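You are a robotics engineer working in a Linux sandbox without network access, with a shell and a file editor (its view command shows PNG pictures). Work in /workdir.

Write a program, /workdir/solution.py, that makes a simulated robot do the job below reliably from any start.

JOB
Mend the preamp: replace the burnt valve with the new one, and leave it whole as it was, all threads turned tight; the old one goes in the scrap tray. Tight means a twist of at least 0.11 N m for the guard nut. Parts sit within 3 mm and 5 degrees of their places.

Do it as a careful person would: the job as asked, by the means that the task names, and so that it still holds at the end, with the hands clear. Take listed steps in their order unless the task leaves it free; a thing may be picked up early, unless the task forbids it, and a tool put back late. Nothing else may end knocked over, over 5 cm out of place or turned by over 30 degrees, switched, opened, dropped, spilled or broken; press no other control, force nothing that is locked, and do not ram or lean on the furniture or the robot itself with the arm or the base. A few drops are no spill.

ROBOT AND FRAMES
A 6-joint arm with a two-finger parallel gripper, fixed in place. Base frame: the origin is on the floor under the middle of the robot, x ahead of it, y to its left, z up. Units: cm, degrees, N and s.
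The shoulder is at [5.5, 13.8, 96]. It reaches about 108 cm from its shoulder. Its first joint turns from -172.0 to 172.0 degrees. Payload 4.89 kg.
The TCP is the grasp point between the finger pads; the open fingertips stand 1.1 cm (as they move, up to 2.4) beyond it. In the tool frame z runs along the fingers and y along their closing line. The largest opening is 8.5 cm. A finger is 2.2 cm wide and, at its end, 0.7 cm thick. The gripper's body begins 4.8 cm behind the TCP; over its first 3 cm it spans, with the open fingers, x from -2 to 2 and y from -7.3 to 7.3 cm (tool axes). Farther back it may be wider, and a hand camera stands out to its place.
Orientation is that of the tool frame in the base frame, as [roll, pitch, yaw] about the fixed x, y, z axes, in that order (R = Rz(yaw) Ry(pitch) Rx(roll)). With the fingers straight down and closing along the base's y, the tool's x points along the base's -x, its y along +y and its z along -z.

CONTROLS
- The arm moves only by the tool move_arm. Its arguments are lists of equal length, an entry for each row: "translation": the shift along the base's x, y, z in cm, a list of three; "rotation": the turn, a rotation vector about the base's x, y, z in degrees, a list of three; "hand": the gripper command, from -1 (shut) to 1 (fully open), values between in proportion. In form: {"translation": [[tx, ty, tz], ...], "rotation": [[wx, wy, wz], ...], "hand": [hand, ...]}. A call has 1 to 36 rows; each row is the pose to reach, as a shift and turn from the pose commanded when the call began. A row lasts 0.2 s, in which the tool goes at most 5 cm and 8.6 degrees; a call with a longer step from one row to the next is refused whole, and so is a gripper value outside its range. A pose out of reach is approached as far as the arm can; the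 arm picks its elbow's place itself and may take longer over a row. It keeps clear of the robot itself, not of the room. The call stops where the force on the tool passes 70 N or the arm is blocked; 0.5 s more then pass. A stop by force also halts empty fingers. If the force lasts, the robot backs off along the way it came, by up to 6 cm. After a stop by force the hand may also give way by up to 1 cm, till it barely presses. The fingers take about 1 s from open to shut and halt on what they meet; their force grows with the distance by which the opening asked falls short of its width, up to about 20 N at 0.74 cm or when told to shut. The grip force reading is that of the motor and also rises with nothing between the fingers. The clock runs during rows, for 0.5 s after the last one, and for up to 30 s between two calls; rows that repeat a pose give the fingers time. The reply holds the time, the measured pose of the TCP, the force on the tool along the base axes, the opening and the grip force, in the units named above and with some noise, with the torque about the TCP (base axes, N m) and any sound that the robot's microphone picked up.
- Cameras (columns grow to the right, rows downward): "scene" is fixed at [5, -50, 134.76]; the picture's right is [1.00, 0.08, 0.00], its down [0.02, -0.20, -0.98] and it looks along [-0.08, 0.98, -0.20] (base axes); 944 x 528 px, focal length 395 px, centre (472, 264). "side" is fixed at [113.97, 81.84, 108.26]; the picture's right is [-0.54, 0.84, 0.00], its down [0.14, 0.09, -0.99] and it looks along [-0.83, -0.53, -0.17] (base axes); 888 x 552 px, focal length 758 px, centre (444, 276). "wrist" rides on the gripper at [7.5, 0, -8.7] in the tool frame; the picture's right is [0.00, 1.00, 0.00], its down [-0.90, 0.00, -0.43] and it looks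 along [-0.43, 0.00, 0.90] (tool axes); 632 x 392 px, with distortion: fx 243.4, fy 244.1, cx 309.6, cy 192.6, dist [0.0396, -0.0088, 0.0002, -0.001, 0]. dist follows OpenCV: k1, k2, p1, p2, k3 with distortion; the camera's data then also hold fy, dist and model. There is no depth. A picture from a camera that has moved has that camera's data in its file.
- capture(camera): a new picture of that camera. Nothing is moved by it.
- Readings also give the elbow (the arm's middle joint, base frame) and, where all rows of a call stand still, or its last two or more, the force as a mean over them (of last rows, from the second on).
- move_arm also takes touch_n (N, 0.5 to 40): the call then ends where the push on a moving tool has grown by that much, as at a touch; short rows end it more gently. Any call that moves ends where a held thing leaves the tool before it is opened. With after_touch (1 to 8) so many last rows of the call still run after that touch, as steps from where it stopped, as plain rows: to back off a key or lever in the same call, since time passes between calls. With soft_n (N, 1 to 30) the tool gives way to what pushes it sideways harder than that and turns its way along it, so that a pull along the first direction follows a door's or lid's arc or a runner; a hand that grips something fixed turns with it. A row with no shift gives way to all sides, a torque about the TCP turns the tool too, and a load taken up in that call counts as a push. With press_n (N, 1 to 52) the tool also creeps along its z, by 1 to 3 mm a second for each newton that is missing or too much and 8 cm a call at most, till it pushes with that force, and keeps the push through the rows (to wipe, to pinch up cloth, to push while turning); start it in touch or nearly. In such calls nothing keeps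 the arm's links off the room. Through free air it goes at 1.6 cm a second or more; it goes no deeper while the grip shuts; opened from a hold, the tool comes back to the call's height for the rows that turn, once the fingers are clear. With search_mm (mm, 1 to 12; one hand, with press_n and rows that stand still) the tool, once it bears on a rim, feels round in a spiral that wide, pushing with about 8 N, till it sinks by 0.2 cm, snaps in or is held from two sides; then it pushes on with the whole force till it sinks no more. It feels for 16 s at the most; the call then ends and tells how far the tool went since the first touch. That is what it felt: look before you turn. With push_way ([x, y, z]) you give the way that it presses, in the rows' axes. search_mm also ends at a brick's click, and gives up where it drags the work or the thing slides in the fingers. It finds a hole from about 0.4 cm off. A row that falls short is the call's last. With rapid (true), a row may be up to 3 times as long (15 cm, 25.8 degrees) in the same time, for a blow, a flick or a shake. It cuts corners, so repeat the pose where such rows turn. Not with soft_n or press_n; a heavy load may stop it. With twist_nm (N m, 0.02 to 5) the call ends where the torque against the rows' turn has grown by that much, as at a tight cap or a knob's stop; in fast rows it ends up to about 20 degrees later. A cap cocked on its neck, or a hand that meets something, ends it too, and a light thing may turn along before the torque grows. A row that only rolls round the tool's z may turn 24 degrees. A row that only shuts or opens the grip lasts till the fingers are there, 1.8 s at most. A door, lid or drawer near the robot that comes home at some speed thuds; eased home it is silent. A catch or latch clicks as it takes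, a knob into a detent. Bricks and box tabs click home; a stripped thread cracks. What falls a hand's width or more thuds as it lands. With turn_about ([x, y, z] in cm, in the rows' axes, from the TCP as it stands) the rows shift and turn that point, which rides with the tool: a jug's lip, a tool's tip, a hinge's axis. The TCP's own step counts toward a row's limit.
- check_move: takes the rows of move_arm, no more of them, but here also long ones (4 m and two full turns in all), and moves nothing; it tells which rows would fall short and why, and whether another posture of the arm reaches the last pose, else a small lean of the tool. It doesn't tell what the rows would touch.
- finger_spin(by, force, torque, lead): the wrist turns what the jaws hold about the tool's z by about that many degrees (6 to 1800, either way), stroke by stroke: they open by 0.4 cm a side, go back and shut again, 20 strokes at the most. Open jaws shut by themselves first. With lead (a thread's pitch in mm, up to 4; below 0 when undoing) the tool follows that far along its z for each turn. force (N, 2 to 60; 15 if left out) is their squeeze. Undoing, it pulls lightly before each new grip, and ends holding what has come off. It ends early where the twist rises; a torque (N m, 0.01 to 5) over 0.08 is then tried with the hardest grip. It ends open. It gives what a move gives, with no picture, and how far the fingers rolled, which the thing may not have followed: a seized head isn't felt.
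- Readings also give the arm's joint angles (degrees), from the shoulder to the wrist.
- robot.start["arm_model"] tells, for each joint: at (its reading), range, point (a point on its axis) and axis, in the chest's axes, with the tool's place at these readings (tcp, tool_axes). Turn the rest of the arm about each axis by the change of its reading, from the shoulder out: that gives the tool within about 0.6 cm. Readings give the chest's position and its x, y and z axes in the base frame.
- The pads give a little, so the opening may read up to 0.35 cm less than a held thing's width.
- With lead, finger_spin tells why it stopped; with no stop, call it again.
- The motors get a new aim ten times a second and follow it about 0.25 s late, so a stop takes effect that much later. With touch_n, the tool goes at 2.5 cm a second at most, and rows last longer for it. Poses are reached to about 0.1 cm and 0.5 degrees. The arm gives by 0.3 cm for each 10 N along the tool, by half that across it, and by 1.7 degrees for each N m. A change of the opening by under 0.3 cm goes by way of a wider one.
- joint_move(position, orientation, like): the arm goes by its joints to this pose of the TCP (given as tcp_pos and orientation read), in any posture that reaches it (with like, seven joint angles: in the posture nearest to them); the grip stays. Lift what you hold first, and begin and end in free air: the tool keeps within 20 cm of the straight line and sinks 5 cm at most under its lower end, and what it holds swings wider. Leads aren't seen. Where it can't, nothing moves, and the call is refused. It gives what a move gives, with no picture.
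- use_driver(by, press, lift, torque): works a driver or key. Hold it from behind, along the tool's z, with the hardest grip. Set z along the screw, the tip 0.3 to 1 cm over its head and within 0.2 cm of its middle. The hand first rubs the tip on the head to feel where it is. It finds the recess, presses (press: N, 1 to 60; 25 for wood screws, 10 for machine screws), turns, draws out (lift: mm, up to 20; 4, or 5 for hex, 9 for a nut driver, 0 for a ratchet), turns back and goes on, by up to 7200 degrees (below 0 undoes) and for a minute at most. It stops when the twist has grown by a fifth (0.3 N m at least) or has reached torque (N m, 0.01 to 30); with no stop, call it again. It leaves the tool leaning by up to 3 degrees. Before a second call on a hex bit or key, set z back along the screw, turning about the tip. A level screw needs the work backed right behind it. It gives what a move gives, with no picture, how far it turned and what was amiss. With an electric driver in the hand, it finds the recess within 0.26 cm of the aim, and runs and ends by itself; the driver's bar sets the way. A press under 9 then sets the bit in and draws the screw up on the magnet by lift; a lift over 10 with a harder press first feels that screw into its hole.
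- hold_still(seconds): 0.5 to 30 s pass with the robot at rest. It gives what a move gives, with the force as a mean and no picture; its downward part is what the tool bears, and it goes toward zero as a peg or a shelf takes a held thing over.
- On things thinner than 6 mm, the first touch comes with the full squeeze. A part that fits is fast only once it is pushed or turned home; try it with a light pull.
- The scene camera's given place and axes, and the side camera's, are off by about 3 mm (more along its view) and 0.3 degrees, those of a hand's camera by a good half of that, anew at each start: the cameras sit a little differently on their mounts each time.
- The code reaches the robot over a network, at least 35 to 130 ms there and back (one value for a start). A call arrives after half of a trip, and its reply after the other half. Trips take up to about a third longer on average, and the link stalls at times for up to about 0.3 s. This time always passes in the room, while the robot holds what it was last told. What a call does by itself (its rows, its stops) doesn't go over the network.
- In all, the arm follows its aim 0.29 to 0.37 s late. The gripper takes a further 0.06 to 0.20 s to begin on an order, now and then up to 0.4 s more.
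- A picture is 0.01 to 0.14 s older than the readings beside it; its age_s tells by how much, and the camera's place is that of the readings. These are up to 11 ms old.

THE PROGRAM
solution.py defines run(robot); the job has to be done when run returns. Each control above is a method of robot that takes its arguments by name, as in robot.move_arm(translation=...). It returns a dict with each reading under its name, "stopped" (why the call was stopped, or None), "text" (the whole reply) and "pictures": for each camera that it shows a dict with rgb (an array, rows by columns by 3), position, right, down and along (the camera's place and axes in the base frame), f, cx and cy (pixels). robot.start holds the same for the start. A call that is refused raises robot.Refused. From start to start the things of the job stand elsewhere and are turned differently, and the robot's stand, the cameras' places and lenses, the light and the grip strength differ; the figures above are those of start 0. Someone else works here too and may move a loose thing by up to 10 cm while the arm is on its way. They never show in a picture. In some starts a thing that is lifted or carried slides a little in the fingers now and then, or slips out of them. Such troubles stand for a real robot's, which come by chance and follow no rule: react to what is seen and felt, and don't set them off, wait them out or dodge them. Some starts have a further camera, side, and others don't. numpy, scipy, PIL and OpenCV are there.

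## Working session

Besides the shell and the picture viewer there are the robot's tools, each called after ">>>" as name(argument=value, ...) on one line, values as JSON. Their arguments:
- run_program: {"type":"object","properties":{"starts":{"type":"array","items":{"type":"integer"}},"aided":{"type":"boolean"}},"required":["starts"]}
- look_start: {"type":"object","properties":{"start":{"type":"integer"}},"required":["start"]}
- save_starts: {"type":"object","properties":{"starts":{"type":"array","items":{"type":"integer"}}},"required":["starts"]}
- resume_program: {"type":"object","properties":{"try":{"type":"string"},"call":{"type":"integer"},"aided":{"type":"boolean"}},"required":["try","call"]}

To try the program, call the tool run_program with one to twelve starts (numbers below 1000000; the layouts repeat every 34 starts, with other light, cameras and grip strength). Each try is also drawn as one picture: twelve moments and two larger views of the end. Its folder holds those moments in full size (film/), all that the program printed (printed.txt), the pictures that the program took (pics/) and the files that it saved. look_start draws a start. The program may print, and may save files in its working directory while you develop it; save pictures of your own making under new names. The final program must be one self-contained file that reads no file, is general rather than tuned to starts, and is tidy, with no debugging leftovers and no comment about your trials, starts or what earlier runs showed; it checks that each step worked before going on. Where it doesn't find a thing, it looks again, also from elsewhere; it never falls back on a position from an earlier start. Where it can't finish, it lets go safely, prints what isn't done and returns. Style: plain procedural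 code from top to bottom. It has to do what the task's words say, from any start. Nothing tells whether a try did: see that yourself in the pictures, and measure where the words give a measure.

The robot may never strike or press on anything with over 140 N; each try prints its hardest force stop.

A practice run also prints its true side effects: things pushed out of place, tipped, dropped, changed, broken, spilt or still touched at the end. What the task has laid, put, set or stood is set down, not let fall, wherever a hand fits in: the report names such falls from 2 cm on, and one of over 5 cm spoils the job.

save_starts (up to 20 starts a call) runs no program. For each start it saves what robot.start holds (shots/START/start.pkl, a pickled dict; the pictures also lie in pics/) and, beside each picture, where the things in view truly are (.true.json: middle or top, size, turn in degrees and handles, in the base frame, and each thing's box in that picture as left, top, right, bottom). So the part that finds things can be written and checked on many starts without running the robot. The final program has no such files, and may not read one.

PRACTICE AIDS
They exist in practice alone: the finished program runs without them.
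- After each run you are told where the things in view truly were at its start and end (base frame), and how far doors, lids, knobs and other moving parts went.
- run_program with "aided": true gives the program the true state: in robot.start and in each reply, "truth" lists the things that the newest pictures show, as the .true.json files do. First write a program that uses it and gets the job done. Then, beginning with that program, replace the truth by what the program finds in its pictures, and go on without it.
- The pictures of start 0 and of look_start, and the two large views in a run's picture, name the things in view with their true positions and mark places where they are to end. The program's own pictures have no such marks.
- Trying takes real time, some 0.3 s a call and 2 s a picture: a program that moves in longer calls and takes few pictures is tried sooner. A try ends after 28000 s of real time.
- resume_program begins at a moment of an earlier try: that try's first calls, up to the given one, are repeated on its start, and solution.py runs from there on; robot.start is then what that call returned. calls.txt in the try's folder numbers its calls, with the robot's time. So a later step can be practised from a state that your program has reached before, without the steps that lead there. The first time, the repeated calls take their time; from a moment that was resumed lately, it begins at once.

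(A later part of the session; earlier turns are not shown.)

>>> run_program(starts=[103,108,109,120,138,139,140,141], aided=true)

```text
start 103: the program ran to its end; ended at 1860 s after 715 calls; force stops 0; side effects: none; picture: runs/043_start103/film.png
truly, at the start (base frame, cm): valve preamp middle [70.9, 53.5, 81.6], turned -63.0 degrees; valve shield middle [72.9, 50.6, 82.8], turned -63.0 degrees; valve guard middle [72.9, 50.6, 83.2], turned -63.0 degrees; new valve middle [76.8, 33.9, 79.2], turned -48.0 degrees; guard nut middle [71.3, 53.8, 87.1], turned -63.0 degrees; guard nut middle [74.5, 47.4, 87.1], turned -63.0 degrees; scrap top [51.5, 51.1, 76.4], turned -52.0 degrees; valve holder middle [78.5, 35.4, 76.6], turned -48.0 degrees
truly, at the end (base frame, cm): valve preamp middle [70.9, 53.5, 81.6], turned -64.0 degrees; valve shield middle [90.6, 54.0, 77.5], turned -125.0 degrees; valve guard middle [63.9, 39.6, 79.3], turned -63.0 degrees; new valve middle [72.8, 50.6, 82.7], turned -140.0 degrees; guard nut middle [52.3, 65.6, 76.6], turned 76.0 degrees; guard nut middle [74.1, 40.1, 76.6], turned 86.0 degrees; burnt valve middle [51.4, 51.1, 79.0], turned -63.0 degrees; scrap top [51.5, 51.1, 76.4], turned -52.0 degrees; valve holder middle [78.5, 35.3, 76.6], turned -48.0 degrees; open pedal shell middle [91.5, 69.7, 77.8], turned -69.0 degrees; scrap tray middle [51.5, 51.1, 77.1], turned -52.0 degrees; pliers middle [70.5, 74.2, 76.8], turned -17.0 degrees; pedal circuit board middle [103.6, 61.2, 77.0], turned -41.0 degrees; tool drawer middle [73.9, 43.5, 62.3], slid to 0.0 (shut 0.0, open 32.0)
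truly, parts that move: tool drawer slides from 0 (shut) to 320 (open) mm: 0 at the start, 0 to 0 on the way, 0 at the end; heat knob turns from 0 (shut) to 270 (open) degrees: 0 at the start, 0 to 0 on the way, 0 at the end; lead drawer slides from 0 (shut) to 320 (open) mm: 0 at the start, 0 to 0 on the way, 0 at the end
Stopped: there is no way to get at the shield. Not done: put on the shield; put on the guard; put on the inner nut; put on the outer nut.
t 1859.9 real 2317

start 108: the program ran to its end; ended at 2262 s after 770 calls; force stops 3, the hardest at 98 N; side effects: pa nut0 on the floor; picture: runs/043_start108/film.png
truly, at the start (base frame, cm): valve preamp middle [70.2, 35.0, 81.6], turned -34.0 degrees; valve shield middle [73.3, 33.4, 82.8], turned -34.0 degrees; valve guard middle [73.3, 33.4, 83.2], turned -34.0 degrees; new valve middle [77.0, 22.7, 79.2], turned -68.0 degrees; guard nut middle [70.3, 35.4, 87.1], turned -34.0 degrees; guard nut middle [76.3, 31.4, 87.1], turned -34.0 degrees; scrap top [60.8, 50.9, 76.4], turned -13.0 degrees
truly, at the end (base frame, cm): valve preamp middle [84.7, 35.4, 81.6], turned -144.0 degrees; valve shield middle [82.2, 33.0, 82.8], turned -147.0 degrees; valve guard middle [82.2, 33.0, 83.2], turned 36.0 degrees; new valve middle [82.1, 33.0, 82.7], turned 48.0 degrees; guard nut middle [60.4, -0.4, 0.9], turned -151.0 degrees; guard nut middle [85.1, 35.1, 87.1], turned 80.0 degrees; burnt valve middle [60.3, 50.8, 77.5], turned -15.0 degrees; scrap top [60.6, 51.2, 76.4], turned -13.0 degrees; valve holder middle [82.2, 20.7, 76.6], turned -63.0 degrees; open pedal shell middle [95.1, 59.0, 77.8], turned -69.0 degrees; pedal circuit board middle [107.1, 50.6, 77.0], turned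 -41.0 degrees; scrap tray middle [60.6, 51.2, 77.1], turned -13.0 degrees; pliers middle [74.1, 63.6, 76.8], turned -17.0 degrees; tool drawer middle [77.4, 32.9, 62.3], slid to 0.0 (shut 0.0, open 32.0); heat knob middle [113.5, 61.9, 82.2], turned to 0.0 degrees (shut 0.0, open 270.0)
truly, parts that move: tool drawer slides from 0 (shut) to 320 (open) mm: 0 at the start, 0 to 0 on the way, 0 at the end; heat knob turns from 0 (shut) to 270 (open) degrees: 0 at the start, 0 to 0 on the way, 0 at the end; lead drawer slides from 0 (shut) to 320 (open) mm: 0 at the start, 0 to 0 on the way, 0 at the end; cleaning cupboard door turns from 0 (shut) to 100 (open) degrees: 0 at the start, 0 to 0 on the way, 0 at the end
Stopped: the arm was stopped: stopped in row 19: the force on the tool passed its limit at 97 N (the readings are from after the stop); the commanded pose is now the measured one. Not done: put on the outer nut.
t 2261.4 real 2866

start 109: the program ran to its end; ended at 1600 s after 485 calls; force stops 0; side effects: none; picture: runs/043_start109/film.png
truly, at the start (base frame, cm): valve preamp middle [70.5, 39.6, 81.6], turned -49.0 degrees; valve shield middle [73.1, 37.2, 82.8], turned -49.0 degrees; valve guard middle [73.1, 37.2, 83.2], turned -49.0 degrees; new valve middle [88.0, 31.0, 79.2], turned -38.0 degrees; guard nut middle [70.7, 39.9, 87.1], turned -49.0 degrees; guard nut middle [75.4, 34.5, 87.1], turned -49.0 degrees; scrap top [83.9, 50.8, 76.4], turned -102.0 degrees
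truly, at the end (base frame, cm): valve preamp middle [70.5, 39.6, 81.6], turned -49.0 degrees; valve shield middle [73.1, 37.2, 82.8], turned 145.0 degrees; valve guard middle [73.0, 37.1, 83.2], turned -49.0 degrees; new valve middle [73.1, 37.2, 82.7], turned -38.0 degrees; guard nut middle [70.7, 39.9, 87.1], turned -69.0 degrees; guard nut middle [75.4, 34.4, 87.1], turned -79.0 degrees; burnt valve middle [83.2, 50.6, 79.0], turned 26.0 degrees; scrap top [83.9, 50.8, 76.4], turned -102.0 degrees; valve holder middle [89.3, 32.7, 76.6], turned -38.0 degrees; scrap tray middle [83.9, 50.8, 77.1], turned -102.0 degrees; tool drawer middle [80.9, 36.4, 62.3], slid to 0.0 (shut 0.0, open 32.0); pliers middle [77.6, 67.2, 76.8], turned -17.0 degrees
truly, parts that move: tool drawer slides from 0 (shut) to 320 (open) mm: 0 at the start, 0 to 0 on the way, 0 at the end; heat knob turns from 0 (shut) to 270 (open) degrees: 0 at the start, 0 to 0 on the way, 0 at the end
Done: the new valve is in, the preamp is closed and tight, and the burnt valve is in the scrap tray.
t 1600.5 real 2066

start 120: the program ran to its end; ended at 2082 s after 790 calls; force stops 0; side effects: none; picture: runs/043_start120/film.png
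truly, at the start (base frame, cm): valve preamp middle [69.6, 56.6, 81.6], turned -60.0 degrees; valve shield middle [71.7, 53.8, 82.8], turned -60.0 degrees; valve guard middle [71.7, 53.8, 83.2], turned -60.0 degrees; new valve middle [76.7, 39.4, 79.2], turned -68.0 degrees; guard nut middle [69.9, 56.9, 87.1], turned -60.0 degrees; guard nut middle [73.6, 50.7, 87.1], turned -60.0 degrees; scrap top [87.7, 62.5, 76.4], turned 86.0 degrees
truly, at the end (base frame, cm): valve preamp middle [70.6, 53.6, 81.6], turned -29.0 degrees; valve shield middle [73.9, 52.2, 82.8], turned -7.0 degrees; valve guard middle [73.8, 52.2, 83.2], turned -29.0 degrees; new valve middle [73.8, 52.3, 82.7], turned -37.0 degrees; guard nut middle [79.9, 46.9, 76.6], turned 33.0 degrees; guard nut middle [70.7, 54.0, 87.1], turned 1.0 degrees; burnt valve middle [86.2, 60.8, 79.0], turned 20.0 degrees; scrap top [87.7, 62.5, 76.4], turned 86.0 degrees; valve holder middle [78.7, 40.2, 76.6], turned -68.0 degrees; scrap tray middle [87.7, 62.5, 77.1], turned 86.0 degrees; pliers middle [77.6, 81.3, 76.8], turned -17.0 degrees; tool drawer middle [80.9, 50.5, 62.3], slid to 0.0 (shut 0.0, open 32.0); open pedal shell middle [98.6, 76.7, 77.8], turned -69.0 degrees
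truly, parts that move: tool drawer slides from 0 (shut) to 320 (open) mm: 0 at the start, 0 to 0 on the way, 0 at the end; cleaning cupboard door turns from 0 (shut) to 100 (open) degrees: 0 at the start, 0 to 0 on the way, 0 at the end
Stopped: the outer nut keeps slipping. Not done: put on the outer nut.
t 2081.9 real 2392

start 138: the program ran to its end; ended at 1551 s after 615 calls; force stops 0; side effects: none; picture: runs/043_start138/film.png
truly, at the start (base frame, cm): valve preamp middle [58.5, 46.4, 81.6], turned -31.0 degrees; valve shield middle [61.7, 44.9, 82.8], turned -31.0 degrees; valve guard middle [61.7, 44.9, 83.2], turned -31.0 degrees; new valve middle [68.7, 36.1, 79.2], turned -31.0 degrees; guard nut middle [58.6, 46.8, 87.1], turned -31.0 degrees; guard nut middle [64.8, 43.1, 87.1], turned -31.0 degrees; scrap top [61.5, 62.9, 76.4], turned -29.0 degrees
truly, at the end (base frame, cm): valve preamp middle [58.5, 46.4, 81.6], turned -31.0 degrees; valve shield middle [50.5, 54.7, 78.9], turned -30.0 degrees; valve guard middle [80.7, 29.0, 79.3], turned -31.0 degrees; new valve middle [61.7, 44.9, 82.7], turned 72.0 degrees; guard nut middle [81.3, 42.5, 76.6], turned 116.0 degrees; guard nut middle [75.4, 48.9, 76.6], turned 120.0 degrees; burnt valve middle [61.6, 63.1, 77.4], turned -41.0 degrees; scrap top [61.4, 62.9, 76.4], turned -29.0 degrees; scrap tray middle [61.4, 62.9, 77.1], turned -29.0 degrees; valve holder middle [69.9, 38.0, 76.6], turned -31.0 degrees; pliers middle [67.0, 77.7, 76.8], turned -17.0 degrees
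truly, parts that move: tool drawer slides from 0 (shut) to 320 (open) mm: 0 at the start, 0 to 0 on the way, 0 at the end; heat knob turns from 0 (shut) to 270 (open) degrees: 0 at the start, 0 to 0 on the way, 0 at the end
Stopped: the shield keeps slipping. Not done: put on the shield; put on the guard; put on the inner nut; put on the outer nut.
t 1551.3 real 2015

start 139: the program ran to its end; ended at 2812 s after 979 calls; force stops 0; side effects: none; picture: runs/043_start139/film.png
truly, at the start (base frame, cm): valve preamp middle [71.2, 39.1, 81.6], turned -33.0 degrees; valve shield middle [74.4, 37.5, 82.8], turned -33.0 degrees; valve guard middle [74.4, 37.5, 83.2], turned -33.0 degrees; new valve middle [76.8, 22.8, 79.2], turned -32.0 degrees; guard nut middle [71.4, 39.5, 87.1], turned -33.0 degrees; guard nut middle [77.4, 35.6, 87.1], turned -33.0 degrees; scrap top [57.2, 52.2, 76.4], turned -48.0 degrees
truly, at the end (base frame, cm): valve preamp middle [71.2, 39.0, 81.6], turned -33.0 degrees; valve shield middle [74.4, 37.5, 82.8], turned -34.0 degrees; valve guard middle [74.4, 37.4, 83.2], turned -33.0 degrees; new valve middle [74.4, 37.5, 82.7], turned -32.0 degrees; guard nut middle [68.2, 38.7, 80.5], turned -44.0 degrees; guard nut middle [71.4, 39.4, 87.1], turned 126.0 degrees; burnt valve middle [56.8, 52.2, 77.5], turned -128.0 degrees; scrap top [57.2, 52.2, 76.4], turned -48.0 degrees; valve holder middle [77.9, 24.6, 76.6], turned -32.0 degrees
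truly, parts that move: tool drawer slides from 0 (shut) to 320 (open) mm: 0 at the start, 0 to 0 on the way, 0 at the end; lead drawer slides from 0 (shut) to 320 (open) mm: 0 at the start, 0 to 0 on the way, 0 at the end; cleaning cupboard door turns from 0 (shut) to 100 (open) degrees: 0 at the start, 0 to 0 on the way, 0 at the end
Stopped: there is no way to get at the outer nut. Not done: put on the outer nut.
t 2812.2 real 3216

start 140: the program ran to its end; ended at 1052 s after 289 calls; force stops 0; side effects: none; picture: runs/043_start140/film.png
truly, at the start (base frame, cm): valve preamp middle [68.3, 45.6, 81.6], turned -55.0 degrees; valve shield middle [70.6, 42.9, 82.8], turned -55.0 degrees; valve guard middle [70.6, 43.0, 83.2], turned -55.0 degrees; new valve middle [89.9, 32.4, 79.2], turned -17.0 degrees; guard nut middle [68.6, 45.9, 87.1], turned -55.0 degrees; guard nut middle [72.7, 40.0, 87.1], turned -55.0 degrees; scrap top [84.3, 49.9, 76.4], turned 3.0 degrees
truly, at the end (base frame, cm): valve preamp middle [68.3, 45.6, 81.6], turned -55.0 degrees; valve shield middle [70.6, 43.0, 82.8], turned -55.0 degrees; valve guard middle [70.6, 42.9, 83.2], turned -55.0 degrees; new valve middle [89.9, 32.4, 79.2], turned -17.0 degrees; guard nut middle [68.6, 45.9, 87.1], turned -55.0 degrees; guard nut middle [66.6, 43.4, 80.7], turned 124.0 degrees; scrap top [84.3, 49.9, 76.4], turned 3.0 degrees; scrap tray middle [84.3, 49.9, 77.1], turned 3.0 degrees; valve holder middle [90.6, 34.5, 76.6], turned -17.0 degrees; pliers middle [81.2, 70.7, 76.8], turned -17.0 degrees
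truly, parts that move: tool drawer slides from 0 (shut) to 320 (open) mm: 0 at the start, 0 to 0 on the way, 0 at the end
Stopped: the outer nut was not found after it fell. Not done: take off the outer nut; take off the inner nut; take off the guard; take off the shield; take off the burnt valve; put on the new valve; put on the shield; put on the guard; put on the inner nut; put on the outer nut.
t 1052.3 real 1457

start 141: the program ran to its end; ended at 2885 s after 855 calls; force stops 0; side effects: pa shield on the floor; picture: runs/043_start141/film.png
truly, at the start (base frame, cm): valve preamp middle [71.2, 38.9, 81.6], turned -57.0 degrees; valve shield middle [73.4, 36.2, 82.8], turned -57.0 degrees; valve guard middle [73.4, 36.2, 83.2], turned -57.0 degrees; new valve middle [83.1, 25.2, 79.2], turned -13.0 degrees; guard nut middle [71.5, 39.2, 87.1], turned -57.0 degrees; guard nut middle [75.3, 33.1, 87.1], turned -57.0 degrees; scrap top [60.8, 56.5, 76.4], turned -47.0 degrees
truly, at the end (base frame, cm): valve preamp middle [71.2, 38.9, 81.6], turned -57.0 degrees; valve shield middle [46.6, 1.5, 1.5], turned 138.0 degrees; valve guard middle [91.4, 13.7, 79.3], turned -57.0 degrees; new valve middle [83.0, 24.4, 79.2], turned -15.0 degrees; guard nut middle [59.4, 39.7, 76.6], turned -38.0 degrees; guard nut middle [54.4, 45.2, 76.6], turned 89.0 degrees; burnt valve middle [73.4, 36.1, 82.7], turned -57.0 degrees; scrap top [60.8, 56.5, 76.4], turned -47.0 degrees; valve holder middle [83.4, 26.6, 76.6], turned -13.0 degrees; tool drawer middle [80.9, 36.4, 62.3], slid to 0.0 (shut 0.0, open 32.0)
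truly, parts that move: tool drawer slides from 0 (shut) to 320 (open) mm: 0 at the start, 0 to 0 on the way, 0 at the end; heat knob turns from 0 (shut) to 270 (open) degrees: 0 at the start, 0 to 0 on the way, 0 at the end
Stopped: the shield was not found after it fell. Not done: take off the shield; take off the burnt valve; put on the new valve; put on the shield; put on the guard; put on the inner nut; put on the outer nut.
t 2884.6 real 3468
```

```bash
cd /workdir; python3 sm.py runs/043_start{108,120} | cut -c1-900; for k in 108 120; do echo "## $k"; n=$(grep -n "MOVED valve preamp" runs/043_start$k/log.txt | head -1 | cut -d: -f1); sed -n "$((n-22)),$((n+1))p" runs/043_start$k/log.txt | grep -v "share\|refine\|is_there" | cut -c1-210; done
```

```text
043_start108  | survey | -outer [284.4 DROP outer nut at [19.55  0.36  1.2 ]] [286.6 Lost outer nut] | -inner <530.9 thud> [530.9 DROP inner nut at [-2.24  9.32  7.09]] [533.1 Lost inner nut] <634.6 thud> [636.3 Lost inner nut] | -guard | -shield | -burnt [848.6 DROP burnt valve at [-19.08   7.36   3.35]] [850.7 Lost burnt valve] | +new [938.9 DROP new valve at [ 5.23 -3.94 10.98]] [941.1 Lost new valve] MOVED valve holder [79.  23.6 76.6] [79.3 23.2 76.6] .59 s-0.01 .11 -.01S | +shield s+0.00 .12 .12 | +guard [1289.8 DROP guard at [12.42 -6.12  7.49]] [1292.0 Lost guard] MOVED valve holder [79.3 23.2 76.6] [78.7 23.7 76.6] 1.15 s+0.05 -.03 -.06 | +inner ?inner@1628.0 [1702.8 DROP inner nut at [17.11 -8.82  2.45]] [1704.9 Lost inner nut] .80 s+0.00 .47 .47 | +outer ?outer@2014.6 [2066.1 Lost outer nut] [2203.5 GiveUp the arm was stopped: stopped in row 3: the force on t] MOVED valve prea
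043_start120  | survey | -outer <296.2 thud> [296.2 DROP outer nut at [-2.8  -6.12 11.45]] [298.3 Lost outer nut] | -inner | -guard | -shield | -burnt [760.3 DROP burnt valve at [0.47 6.01 7.93]] [762.4 Lost burnt valve] | +new .61 s+0.01 .47 .47 .00S -.00 | +shield [964.9 DROP shield at [ 0.1  -0.03 11.13]] [967.0 Lost shield] s-0.24 .70 -.10 -.10 | +guard 1.08 s-0.02 .94 .03 .02 | +inner <1253.0 thud> [1253.0 DROP inner nut at [-8.73 -2.7  12.43]] [1255.1 Lost inner nut] .78 s-0.02 .51 .51 | +outer ?outer@1609.2 ?outer@1639.8 ?outer@1653.2 ?outer@1669.0 ?outer@1671.2 [1684.7 Lost outer nut] [1727.2 Lost outer nut] MOVED valve preamp [69.6 56.6 81.6] [69.9 56.1 81.6] [1771.4 Lost outer nut] MOVED valve preamp [69.9 56.1 81.6] [69.8 55.7 81.6] [1812.2 Lost outer nut] MOVED valve preamp [69.8 55.7 81.6] [70.2 55.  81.6] [1853.0 Lost outer nut] MOVED valve preamp [70.2 55.  81.6] [70.  54.
## 108
 2147.1       pic 134_preamp 
 2147.1         fallen ['0.58 lying nut [66.6 13.7 76.  89.3]'] TRUE [([60.4, -0.4, 0.9], -151.0, 90), ([70.3, 35.4, 87.1], -164.0, 0)]
 2147.1     confirmed pic outer nut [67.68 17.56 75.99  0.  ] -> []
 2156.5       pic 135_preamp 
 2156.5         fallen ['0.85 lying nut [70.7 38.9 79.9 83.5]', '0.81 None [71.8 41.7 76.   0. ]', '0.79 lying nut [71.8 41.6 76.  67.7]', '0.52 lying nut [70.1 34.2 86.5 41.6]'] TRUE [([70.3, 35.4, 87.1], -164
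 2167.8       pic 136_preamp 
 2167.8         fallen ['1.15 None [70.3 35.4 86.5  0. ]'] TRUE [([70.3, 35.4, 87.1], -164.0, 0)]
 2167.8     confirmed pic outer nut [70.66 38.93 79.89 83.54] -> [[None [70.31 35.39 86.49  0.  ]]]
 2167.8   find_fallen outer nut [ 89.77  22.63  75.99 163.1 ] -> [ 70.31  35.39  86.49 163.1 ]
 2181.3       pic 137_None 
 2185.3       pic 138_None 
 2185.3   work_place outer nut [ 70.31  35.39  86.49 163.1 ] -> [  84.34   10.4    75.99 -122.21]
 2195.4     straddle outer nut [70.31 35.39 86.49] 148.10 0.00 -> True
 2197.4     take_up outer nut [ 70.31  35.39  86.49 163.1 ] 0.00 -> True
 2203.5       * stopped in row 3: the force on the tool passed its limit at 98 N (the readings are from af  [78.1, 22.67, 89.78] [179.9, 0.7, -172.3] F [0.6, -2.7, -6.8] w 1.65  
 2203.5 !!! GiveUp the arm was stopped: stopped in row 3: the force on the tool passed its limit at 98 N (the readings are from after the stop); the commanded pose is now the measured one
 2209.9       pic 139_None  MOVED valve preamp [70.2 35.  81.6] [ 67.8  44.2 102.7] inhand [ 0.02 -0.03  1.83] foot [-0.01 -0.    2.63] tilt 1 MOVED valve holder [78.7 23.7 76.6] [79.5 22.6 76.6]
 2209.9 free_place outer nut [] -> [88.34 27.9  75.99]
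## 120
 1678.1       pic 098_nut 
 1684.7       pic 099_nut 
 1684.7 !!! Lost outer nut
 1690.4       pic 100_preamp 
 1690.4         fallen ['1.24 None [69.8 56.7 86.5  0. ]', '1.06 lying nut [69.9 56.8 86.5 72. ]', '0.92 lying nut [78.1 55.6 76.  -1.1]', '0.81 lying nut [75.9 55.8 76.   5.6]'] TRUE [([62.8, 61.5, 80.5], -22.
 1696.2       pic 101_preamp 
 1696.2         fallen ['1.55 None [69.9 56.8 86.5  0. ]', '1.07 lying nut [70.  56.8 86.5  0.9]'] TRUE [([62.8, 61.5, 80.5], -22.0, 0), ([69.9, 56.9, 87.1], -31.0, 180)]
 1696.2     confirmed pic outer nut [69.81 56.69 86.48  0.  ] -> [[None [69.93 56.78 86.48  0.  ]] [lying nut [70.13 56.79 86.48  1.15]]]
 1696.2   find_fallen outer nut [ 53.57  58.05  75.98 160.41] -> [ 69.93  56.78  86.48 160.41]
 1707.8       pic 102_None 
 1711.7       pic 103_None 
 1711.7   work_place outer nut [ 69.93  56.78  86.48 160.41] -> [ 53.22  61.23  75.98 162.38]
 1722.0     straddle outer nut [69.93 56.78 86.48] 115.41 0.00 -> True
 1723.8     take_up outer nut [ 69.93  56.78  86.48 160.41] 0.00 -> True
 1725.4       * stopped in row 6: the held thing left the tool; the commanded pose is now the measured one  [68.7, 57.2, 91.87] [180.0, -0.1, -61.3] F [0.5, 0.0, -0.3] w 0.0  
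 1727.2 !!! Lost outer nut
 1729.2       pic 104_preamp  MOVED valve preamp [69.6 56.6 81.6] [69.9 56.1 81.6]
 1729.2         fallen ['1.51 None [70.1 56.2 86.5  0. ]', '1.29 lying nut [61.7 60.  76.  71.3]', '1.24 None [61.8 60.5 76.   0. ]', '1.00 lying nut [ 70.1  56.2  86.5 162.1]'] TRUE [([62.8, 59.9, 80.5], -16.0
```

```bash
cd /workdir && wc -l src/*.py && cat src/10_head.py src/15_parts.py src/20_arm.py
```

```text
   29 src/10_head.py
  166 src/15_parts.py
  198 src/20_arm.py
  133 src/30_see.py
   84 src/35_look.py
  293 src/40_find.py
  358 src/50_hold.py
  265 src/60_job.py
 1526 total
"""Replace the burnt valve of the preamp, working from the wrist camera and from touch.

Lengths are in cm and angles in degrees. A pose is [x, y, z of the foot, yaw].
"""
from functools import lru_cache
from itertools import permutations, product

import cv2
import numpy as np
from scipy.optimize import least_squares
from scipy.spatial.transform import Rotation

UP = np.array([0.0, 0.0, 1.0])
GIVE = np.array([0.015, 0.015, 0.03])   # how far the upright hand yields to one newton
S = {}                  # the robot, its commanded pose, its last reading, its load and what is known of the bench
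WHERE = {}              # the pose of each thing that stands on the bench
FITTED = set()          # the parts that are on the preamp
LIES = {}               # the way in which a part that has toppled lies
VAIN = []               # the places where a part has been reached for in vain since one was last taken up
MOUNT = np.zeros(6)     # correction to the wrist camera's given place and axes


class GiveUp(Exception):
    """A step could not be done."""


class Lost(Exception):
    """The named part is not in the fingers, or not on its seat, when it should be."""


# ---------------------------------------------------------------- the things

CHASSIS_TOP, GUARD_TOP, STUD_TOP, NUT_TOP, STUD_X = 3.9, 10.5, 11.3, 11.7, 3.6
HOLE_SPACING, HOLDER_TOP, HOLDER_FLOOR, TRAY_FLOOR = 4.4, 1.2, 0.6, 0.4
# Shapes, each from its own foot. The preamp's origin is under its socket, the holder's under its valve.
# Box: x0, x1, y0, y1, z0, z1, edge radius, tint (1 if it is redder than its ground, -1 if less red).
# Round: x, y, radius, z0, z1, edge radius. Hole: x, y, radius, z. A screen is a box that takes up room but has no edges to go by.
SHAPES = {
    "chassis": dict(boxes=[(-11.99, 4.99, -3.99, 3.99, 0, CHASSIS_TOP, 0.25, 1)],
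                    rounds=[(0, 0, 1.13, CHASSIS_TOP, 4.7, 0.05)], holes=[(0, 0, 0.68, 4.68)],
                    screens=[(-11.6, -6.6, -2.7, 2.7, CHASSIS_TOP, 9)]),
    "stud": dict(rounds=[(0, 0, 0.2, CHASSIS_TOP, STUD_TOP, 0.05)]),
    "guard": dict(boxes=[(-4.6, 4.6, -2.4, 2.4, 0, 6.61, 0, -1)], holes=[(-STUD_X, 0, 0.28, 6.6), (STUD_X, 0, 0.28, 6.6)]),
    "nut": dict(rounds=[(0, 0, 0.82, 0, 1.2, 0.01)], holes=[(0, 0, 0.28, 1.2)]),
    "shield": dict(rounds=[(0, 0, 1.43, 0, 5.8, 0.1)], holes=[(0, 0, 0.49, 5.78)]),
    "valve": dict(rounds=[(0, 0, 1.05, 1, 4.6, 0.1)]),
    "holder": dict(boxes=[(-1.8, 6.2, -1.8, 1.8, 0, HOLDER_TOP, 0.02, -1)], holes=[(HOLE_SPACING, 0, 0.66, HOLDER_TOP)]),
    "spare": dict(screens=[(-1, 1, -1, 1, HOLDER_TOP, 5.8)]),
    "tray": dict(boxes=[(-4.75, 4.75, -3.75, 3.75, 0, 2.2, 0.1, -1)]),
}
# Where each part's foot belongs on the preamp: x, z.
SEATS = {"inner nut": (-STUD_X, GUARD_TOP), "outer nut": (STUD_X, GUARD_TOP), "guard": (0, CHASSIS_TOP),
         "shield": (0, CHASSIS_TOP), "burnt valve": (0, 4.1), "new valve": (0, 4.1)}
# From a part's foot: its width, the TCP's height in the grip and the height of the face that meets the preamp first.
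# From its seat: how high it stands when it is still free, when it has missed, and when it has gone on.
# Then how far aside its seat may be sought, the push that sends it home, the most pull, and the hand's most lean.
PARTS = {
    "nut": dict(width=1.7, grip=2.6, lead=0, free=1.6, missed=0.8, on=0.5, seek=0.3, push=3, pull=8, lean=4),
    "guard": dict(width=4.8, grip=5.9, lead=6.5, free=2, missed=1.1, on=0, seek=0.4, push=5, pull=15, lean=6),
    "shield": dict(width=2.9, grip=5.6, lead=0, free=6.2, missed=0.8, on=0, seek=0.13, push=5, pull=15, lean=6),
    "valve": dict(width=2.1, grip=4.9, lead=0, free=1.4, missed=0.6, on=0, seek=0.3, push=9, pull=30, lean=35),
}
# Ranges of log(red/green), log(green/blue) and log(green), each less that of the bench's wood.
COLOURS = {
    "red": ((0.15, 2), (-0.8, -0.1), (-3, -0.3)),
    "blue": ((-2, -0.5), (-2, -0.55), (-2, 0.3)),
    "pale": ((-0.28, -0.1), (-0.5, -0.22), (-0.5, 1)),
    "dark": ((-0.32, -0.1), (-0.65, -0.25), (-3, -0.55)),
    "steel": ((-0.38, -0.12), (-0.75, -0.27), (-2, 1)),
    "brass": ((-0.2, 0.25), (0.13, 2), (-2, 1)),
    "tawny": ((-0.2, 0.7), (0.13, 3), (-3, 1)),
    "glass": ((-2, -0.07), (-2, -0.15), (-3, 2)),
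    "smoky": ((0.1, 2), (-0.6, 0.5), (-5, -0.5)),
    "murky": ((-2, 2), (-2, 2), (-5, -1.05)),
    "warm": ((-0.3, 2), (-0.5, 2), (-2.2, 2)),
    "wood": ((-0.09, 0.09), (-0.16, 0.12), (-1.0, 0.4)),
}
# The face by which a thing is spotted: colour, length, width, height, and its middle from the thing's origin.
LOOKS = {
    "preamp": ("red", 17, 8, CHASSIS_TOP, np.array([-3.5, 0, 0])),
    "guard": ("dark", 9.2, 4.8, 6.6, np.zeros(3)),
    "shield": ("steel", 2.9, 2.9, 5.8, np.zeros(3)),
    "nut": ("brass", 1.7, 1.7, 1.2, np.zeros(3)),
    "valve": ("glass", 2.1, 2.1, 4.6, np.zeros(3)),
    "holder": ("pale", 8, 3.6, HOLDER_TOP, np.array([HOLE_SPACING / 2, 0, 0])),
    "tray": ("blue", 9.5, 7.5, 1.6, np.zeros(3)),
}
# The ways in which a part can come to lie: its colour, length, width and height then, and the radius of its long edges.
TOPPLED = {
    "lying nut": ("tawny", 1.2, 1.64, 1.64, 0.82),
    "lying shield": ("steel", 5.8, 2.86, 2.86, 1.43),
    "lying new valve": ("glass", 4.2, 2.1, 2.1, 1.05),
    "lying burnt valve": ("smoky", 3.6, 2.1, 2.1, 1.05),
    "lying guard": ("dark", 9.2, 6.6, 4.8, 0),
    "upended guard": ("dark", 6.6, 4.8, 9.2, 0),
    "inverted guard": ("murky", 9.2, 4.8, 6.6, 0),
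    "inverted shield": ("steel", 2.9, 2.9, 5.8, 0),
}
for way, (colour, length, width, height, radius) in TOPPLED.items():
    SHAPES[way] = dict(boxes=[(-length / 2, length / 2, -width / 2, width / 2, 0, height, radius, 0)])
    LOOKS[way] = (colour, length, width, height, np.zeros(3))
    PARTS[way] = dict(width=width, grip=max(2.6, height / 2 + 1.75, height - 0.7), lean=12)
SHAPES["inverted shield"] = SHAPES["shield"]


def kind(name):
    return LIES.get(name) or name.split()[-1]


def is_round(name):
    return LOOKS[kind(name)][1] == LOOKS[kind(name)][2]


def shape_of(name):
    """A thing's shape. The preamp's includes the parts that are on it; valve and shield, which have play, only as screens."""
    pieces = [(SHAPES.get(kind(name)), 0, 0)]
    if name == "holder" and S["stocked"]:
        pieces.append((SHAPES["spare"], 0, 0))
    if name == "preamp":
        pieces = [(SHAPES["chassis"], 0, 0), (SHAPES["stud"], -STUD_X, 0), (SHAPES["stud"], STUD_X, 0)]
        for part in sorted(FITTED):
            screen = dict(screens=[np.ravel(box, "F") for box in solids(shape_of(part))])
            pieces.append((screen if kind(part) in ("shield", "valve") else SHAPES[kind(part)], *SEATS[part]))
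    whole = dict(boxes=[], rounds=[], holes=[], screens=[])
    for piece, x, z in pieces:
        shifts = dict(boxes=(x, x, 0, 0, z, z, 0, 0), rounds=(x, 0, 0, z, z, 0), holes=(x, 0, 0, z), screens=(x, x, 0, 0, z, z))
        for form, items in piece.items():
            whole[form] += [np.add(item, shifts[form]) for item in items]
    return whole


def solids(shape):
    """Bounding boxes of a shape's pieces, as (low corner, high corner)."""
    boxes = [b[:6] for b in shape["boxes"]] + [(x - r, x + r, y - r, y + r, z0, z1) for x, y, r, z0, z1, _ in shape["rounds"]]
    return [(np.array(b[0::2]), np.array(b[1::2])) for b in boxes + shape["screens"]]


def placed(points, pose):
    return points @ spin_z(pose[3]).T + pose[:3]


def seat(name):
    """The pose at which a part belongs on the preamp, as seen, and corrected by where the socket was felt."""
    x, z = SEATS[name]
    return np.r_[placed(np.array([x, 0, z]), WHERE["preamp"]) + S["bias"], WHERE["preamp"][3]]


def hand_solids(narrow, wide):
    """The fingers, their links, the body, the camera and the wrist as boxes in the tool frame, over a range of openings."""
    boxes, tip = [], np.interp(narrow, (3, 5.5, 8.5), (2.4, 2, 1.2))
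    for side in (-1, 1):
        boxes += [((-1.15, side * narrow / 2, tip - 3.8), (1.15, side * (wide / 2 + 0.9), tip)),
                  ((-2, side * min(narrow / 2, 2.5), -4.8), (2, side * (wide / 2 + 3), tip - 3.8))]
    return boxes + [((-2, -7.3, -7.8), (2, 7.3, -4.8)), ((-4, -7.3, -14), (4, 7.3, -7.8)),
                    ((-6.5, -2.5, -14), (10, 2.5, -8)), ((-4, -4, -22), (4, 4, -14))]


@lru_cache
def hand_points(width):
    """Points all over the hand, in the tool frame, as it opens and shuts on this width."""
    points = []
    for box in hand_solids(width, width + 2):
        grid = np.array(list(product(*[np.linspace(a, b, int(abs(b - a)) + 2) for a, b in zip(*box)])))
        points.append(grid[((grid == box[0]) | (grid == box[1])).any(1)])
    return np.vstack(points)


def level_grid(centre, half, cell):
    """Points of a level square round the centre; rows follow y and columns x."""
    x, y = np.meshgrid(*[np.arange(-half, half + cell / 2, cell)] * 2)
    return np.dstack([x, y, 0 * x]) + centre


def bench_grid():
    return level_grid(S["middle"], 50, 0.5)


def on_map(values, points):
    """What a map over the bench's grid holds at these points."""
    return sample(values, ((points - S["middle"])[..., :2] + 50) / 0.5)


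def height_map(margin):
    """A map of how high the known things stand over the bench, each widened by a margin."""
    grid = bench_grid()
    tops = np.zeros(grid.shape[:2], np.float32)
    for name, pose in WHERE.items():
        local = ((grid - pose[:3]) @ spin_z(pose[3]))[..., :2]
        for low, high in solids(shape_of(name)):
            tops = np.maximum(tops, np.float32(high[2]) * ((local > low[:2] - margin) & (local < high[:2] + margin)).all(2))
    return tops


def radius_of(name):
    return max(np.linalg.norm(high[:2]) for _, high in solids(shape_of(name)))

# ---------------------------------------------------------------- the arm

def turn(vector):
    return Rotation.from_rotvec(vector, degrees=True).as_matrix()


def turn_vector(R):
    return Rotation.from_matrix(R).as_rotvec(degrees=True)


def spin_z(angle):
    c, s = np.cos(np.radians(angle)), np.sin(np.radians(angle))
    return np.array([[c, -s, 0], [s, c, 0], [0, 0, 1]])


def wrap(angle, period=360):
    return (angle + period / 2) % period - period / 2


def unit(v):
    return v / max(np.linalg.norm(v), 1e-9)


def pointing(yaw, lean=0.0):
    """Tool axes with the fingers down; a positive lean raises the camera."""
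    return spin_z(yaw) @ np.diag([-1.0, 1.0, -1.0]) @ turn([0, lean, 0])


def measured():
    r = S["reading"]
    return np.array(r["tcp_pos"], float), Rotation.from_euler("xyz", r["orientation"], degrees=True).as_matrix()


def note(reading):
    """Keep a reply, and take the measured pose as the commanded one. A valve snaps into the socket and pops out of it."""
    S["reading"] = reading
    heard = reading.get("heard") or ""
    if "pop" in heard or "snap" in heard:
        S["loose"] = heard.rfind("pop") > heard.rfind("snap")
    S["p"], S["R"] = measured()
    return reading


def learn_arm(start):
    """Link lengths from the arm's description."""
    model = start["arm_model"]
    point, axis = np.array(model["point"]), np.array(model["axis"])
    S["base"] = np.array(start["chest position"]) + point[0]
    S["span"] = sum(np.linalg.norm(np.cross(point[b] - point[a], axis[1])) for a, b in ((1, 3), (3, 4)))
    S["side"] = (point[6] - point[0]) @ axis[1]
    S["wrist"] = (point[4] - point[6]) @ axis[5]
    S["hand"] = (np.array(model["tcp"]) - point[5]) @ axis[6]


def posture(p, R):
    """Spare reach, first joint and last joint for a tool pose."""
    w = p - S["hand"] * R[:, 2] - S["base"]
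    first = np.arctan2(w[1], w[0]) - np.arcsin(min(S["side"] / np.hypot(w[0], w[1]), 1))
    across = np.array([-np.sin(first), np.cos(first), 0])
    back = unit(np.cross(across, R[:, 2]))
    spare = S["span"] - np.linalg.norm(w + S["wrist"] * back - S["side"] * across)
    return spare, np.degrees(first), np.degrees(np.arctan2(-back @ R[:, 1], back @ R[:, 0]))


def reachable(p, R, spare=0.5):
    left, _, last = posture(p, R)
    return left > spare and abs(last) < 168


def outward(p):
    return unit((p - S["base"]) * [1, 1, 0])


def within_reach(p, R):
    """The point, drawn toward the base as far as it lies out of reach."""
    while posture(p, R)[0] < 0.1:
        p = p - 0.05 * outward(p)
    return p


def tilt_and_yaw(p, R):
    """Split tool axes into a tilt and a yaw that the last joint can reach without passing its stop."""
    tilt = unit(np.cross(-UP, R[:, 2])) * np.degrees(np.arccos(np.clip(-R[2, 2], -1, 1)))
    level = turn(-tilt) @ R
    _, first, last = posture(p, R)
    return tilt, first - last + wrap(np.degrees(np.arctan2(-level[1, 0], -level[0, 0])) - first + last)


def send(poses, **stops):
    """One call of move_arm through these poses."""
    reading = S["robot"].move_arm(
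        translation=[(p - S["p"]).tolist() for p, _ in poses],
        rotation=[turn_vector(R @ S["R"].T).tolist() for _, R in poses],
        hand=[float(np.clip(S["width"] / 4.25 - 1, -1, 1))] * len(poses), **stops)
    note(reading)
    if not reading["stopped"] and np.linalg.norm(poses[-1][0] - S["p"]) < 0.6:
        S["p"], S["R"] = poses[-1]
    if S["load"] and reading["opening"] < PARTS[kind(S["load"])]["width"] - 0.6:
        name, S["load"] = S["load"], None
        fingers(PARTS[kind(name)]["width"])
        raise Lost(name)
    return reading


def straight(p, R, step):
    """Poses along the straight way to a pose, one for each row."""
    p0, (tilt0, yaw0), (tilt1, yaw1) = S["p"], tilt_and_yaw(S["p"], S["R"]), tilt_and_yaw(p, R)
    angle = np.hypot(np.linalg.norm(tilt1 - tilt0), yaw1 - yaw0)
    n = int(np.ceil(max(np.linalg.norm(p - p0) / step, angle / 7.5, 1e-6)))
    return [(p0 + f * (p - p0), turn(tilt0 + f * (tilt1 - tilt0)) @ pointing(yaw0 + f * (yaw1 - yaw0))) for f in np.arange(1, n + 1) / n]


def follow(poses, rest=0, **stops):
    """Go through these poses and rest at the last; with touch_n, return whether something was touched on the way."""
    poses = [(within_reach(p, R), R) for p, R in poses + poses[-1:] * rest]
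    turned = sum(np.linalg.norm(turn_vector(a[1] @ b[1].T)) for a, b in zip(poses, poses[1:]))
    rows = 20 if turned > 140 else 36
    for k in range(0, len(poses), rows):
        reading = send(poses[k:k + rows], **stops)
        if reading["stopped"]:
            if "touch_n" in stops:
                return True
            raise GiveUp("the arm was stopped: " + reading["stopped"])
    return False


def move(p=None, R=None, step=3.5, rest=0, **stops):
    """Go straight to a pose; with touch_n, return whether something was touched on the way."""
    return follow(straight(S["p"] if p is None else np.array(p, float), S["R"] if R is None else R, step), rest, **stops)


def fingers(width):
    """Set the opening (0 grips) and return the opening that is reached."""
    S["width"] = width
    return send([(S["p"], S["R"])] * 3)["opening"]


def settle(point, R, offset=np.zeros(3), tolerance=0.04):
    """Bring a point of the tool frame to a place, trimming the command till the measured pose agrees."""
    move(point - R @ offset, R, step=1, rest=1)
    for _ in range(6):
        at, axes = measured()
        miss, twist = point - at - axes @ offset, turn_vector(R @ axes.T)
        if np.linalg.norm(miss[:2]) < tolerance and abs(miss[2]) < 0.12 and np.linalg.norm(twist) < 0.5:
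            return
        trim = turn(0.5 * twist)
        move(S["p"] + 0.7 * miss - (trim @ axes - axes) @ offset, trim @ S["R"], rest=1)


def load_depth():
    return S["foot"] @ S["upright"] @ -UP if S["load"] else 0


def safe_height():
    """Lowest height of the TCP at which the hand and its load pass over the preamp."""
    return S["bench"] + NUT_TOP + 1.2 + max(2.4, load_depth())


def rise():
    if S["p"][2] < safe_height() - 0.3:
        move([*S["p"][:2], safe_height()], step=1.5)


def carry(p, R, rest):
    """Take the load gently to the point above p, no higher than it takes to clear what is, or may be, below."""
    poses = [(S["p"], S["R"])] + straight(np.r_[p[:2], S["p"][2]], R, step=1)
    known = height_map(2)
    tops = np.where(known > 0, known, np.float32(NUT_TOP) * (1 - S["was bare"])).clip(1.3)
    sole = level_grid(-load_depth() * UP, radius_of(S["load"]), radius_of(S["load"]) / 2).reshape(-1, 3)
    need = []
    for at, axes in poses:
        points = np.vstack([hand_points(PARTS[kind(S["load"])]["width"]) @ axes.T, sole])
        need.append(min(safe_height(), S["bench"] + 1.2 + (on_map(tops, (within_reach(at, axes) + points)[None]) - points[:, 2]).max()))
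    need = np.maximum(need, [S["p"][2]] + [0] * (len(poses) - 2) + [p[2]])
    need = np.minimum(np.maximum.accumulate(need), np.maximum.accumulate(need[::-1])[::-1])
    need = (need - 1.5 * np.abs(np.subtract.outer(range(len(need)), range(len(need))))).max(1)
    lift = straight(np.r_[S["p"][:2], need[0]], S["R"], step=1.5)
    follow(lift + [(np.r_[at[:2], z], axes) for (at, axes), z in zip(poses[1:], need[1:])], rest)


def travel(p, R, rest=0):
    """Cross over to the point above p; the empty hand goes at a safe height."""
    if S["load"]:
        return carry(p, R, rest)
    rise()
    move([*p[:2], max(safe_height(), p[2])], R, rest=rest)


def descend(p, step=0.6, touch_n=4):
    """Go down to p, plumb as far as reach allows; whether something was touched on the way."""
    top = np.r_[p[:2], S["p"][2]]
    while top[2] > p[2] and posture(top, S["R"])[0] < 0.1:
        top[2] -= 0.25
    if top[2] < S["p"][2] and move(top, step=step, touch_n=touch_n):
        return True
    return move(p, step=step, touch_n=touch_n)
```

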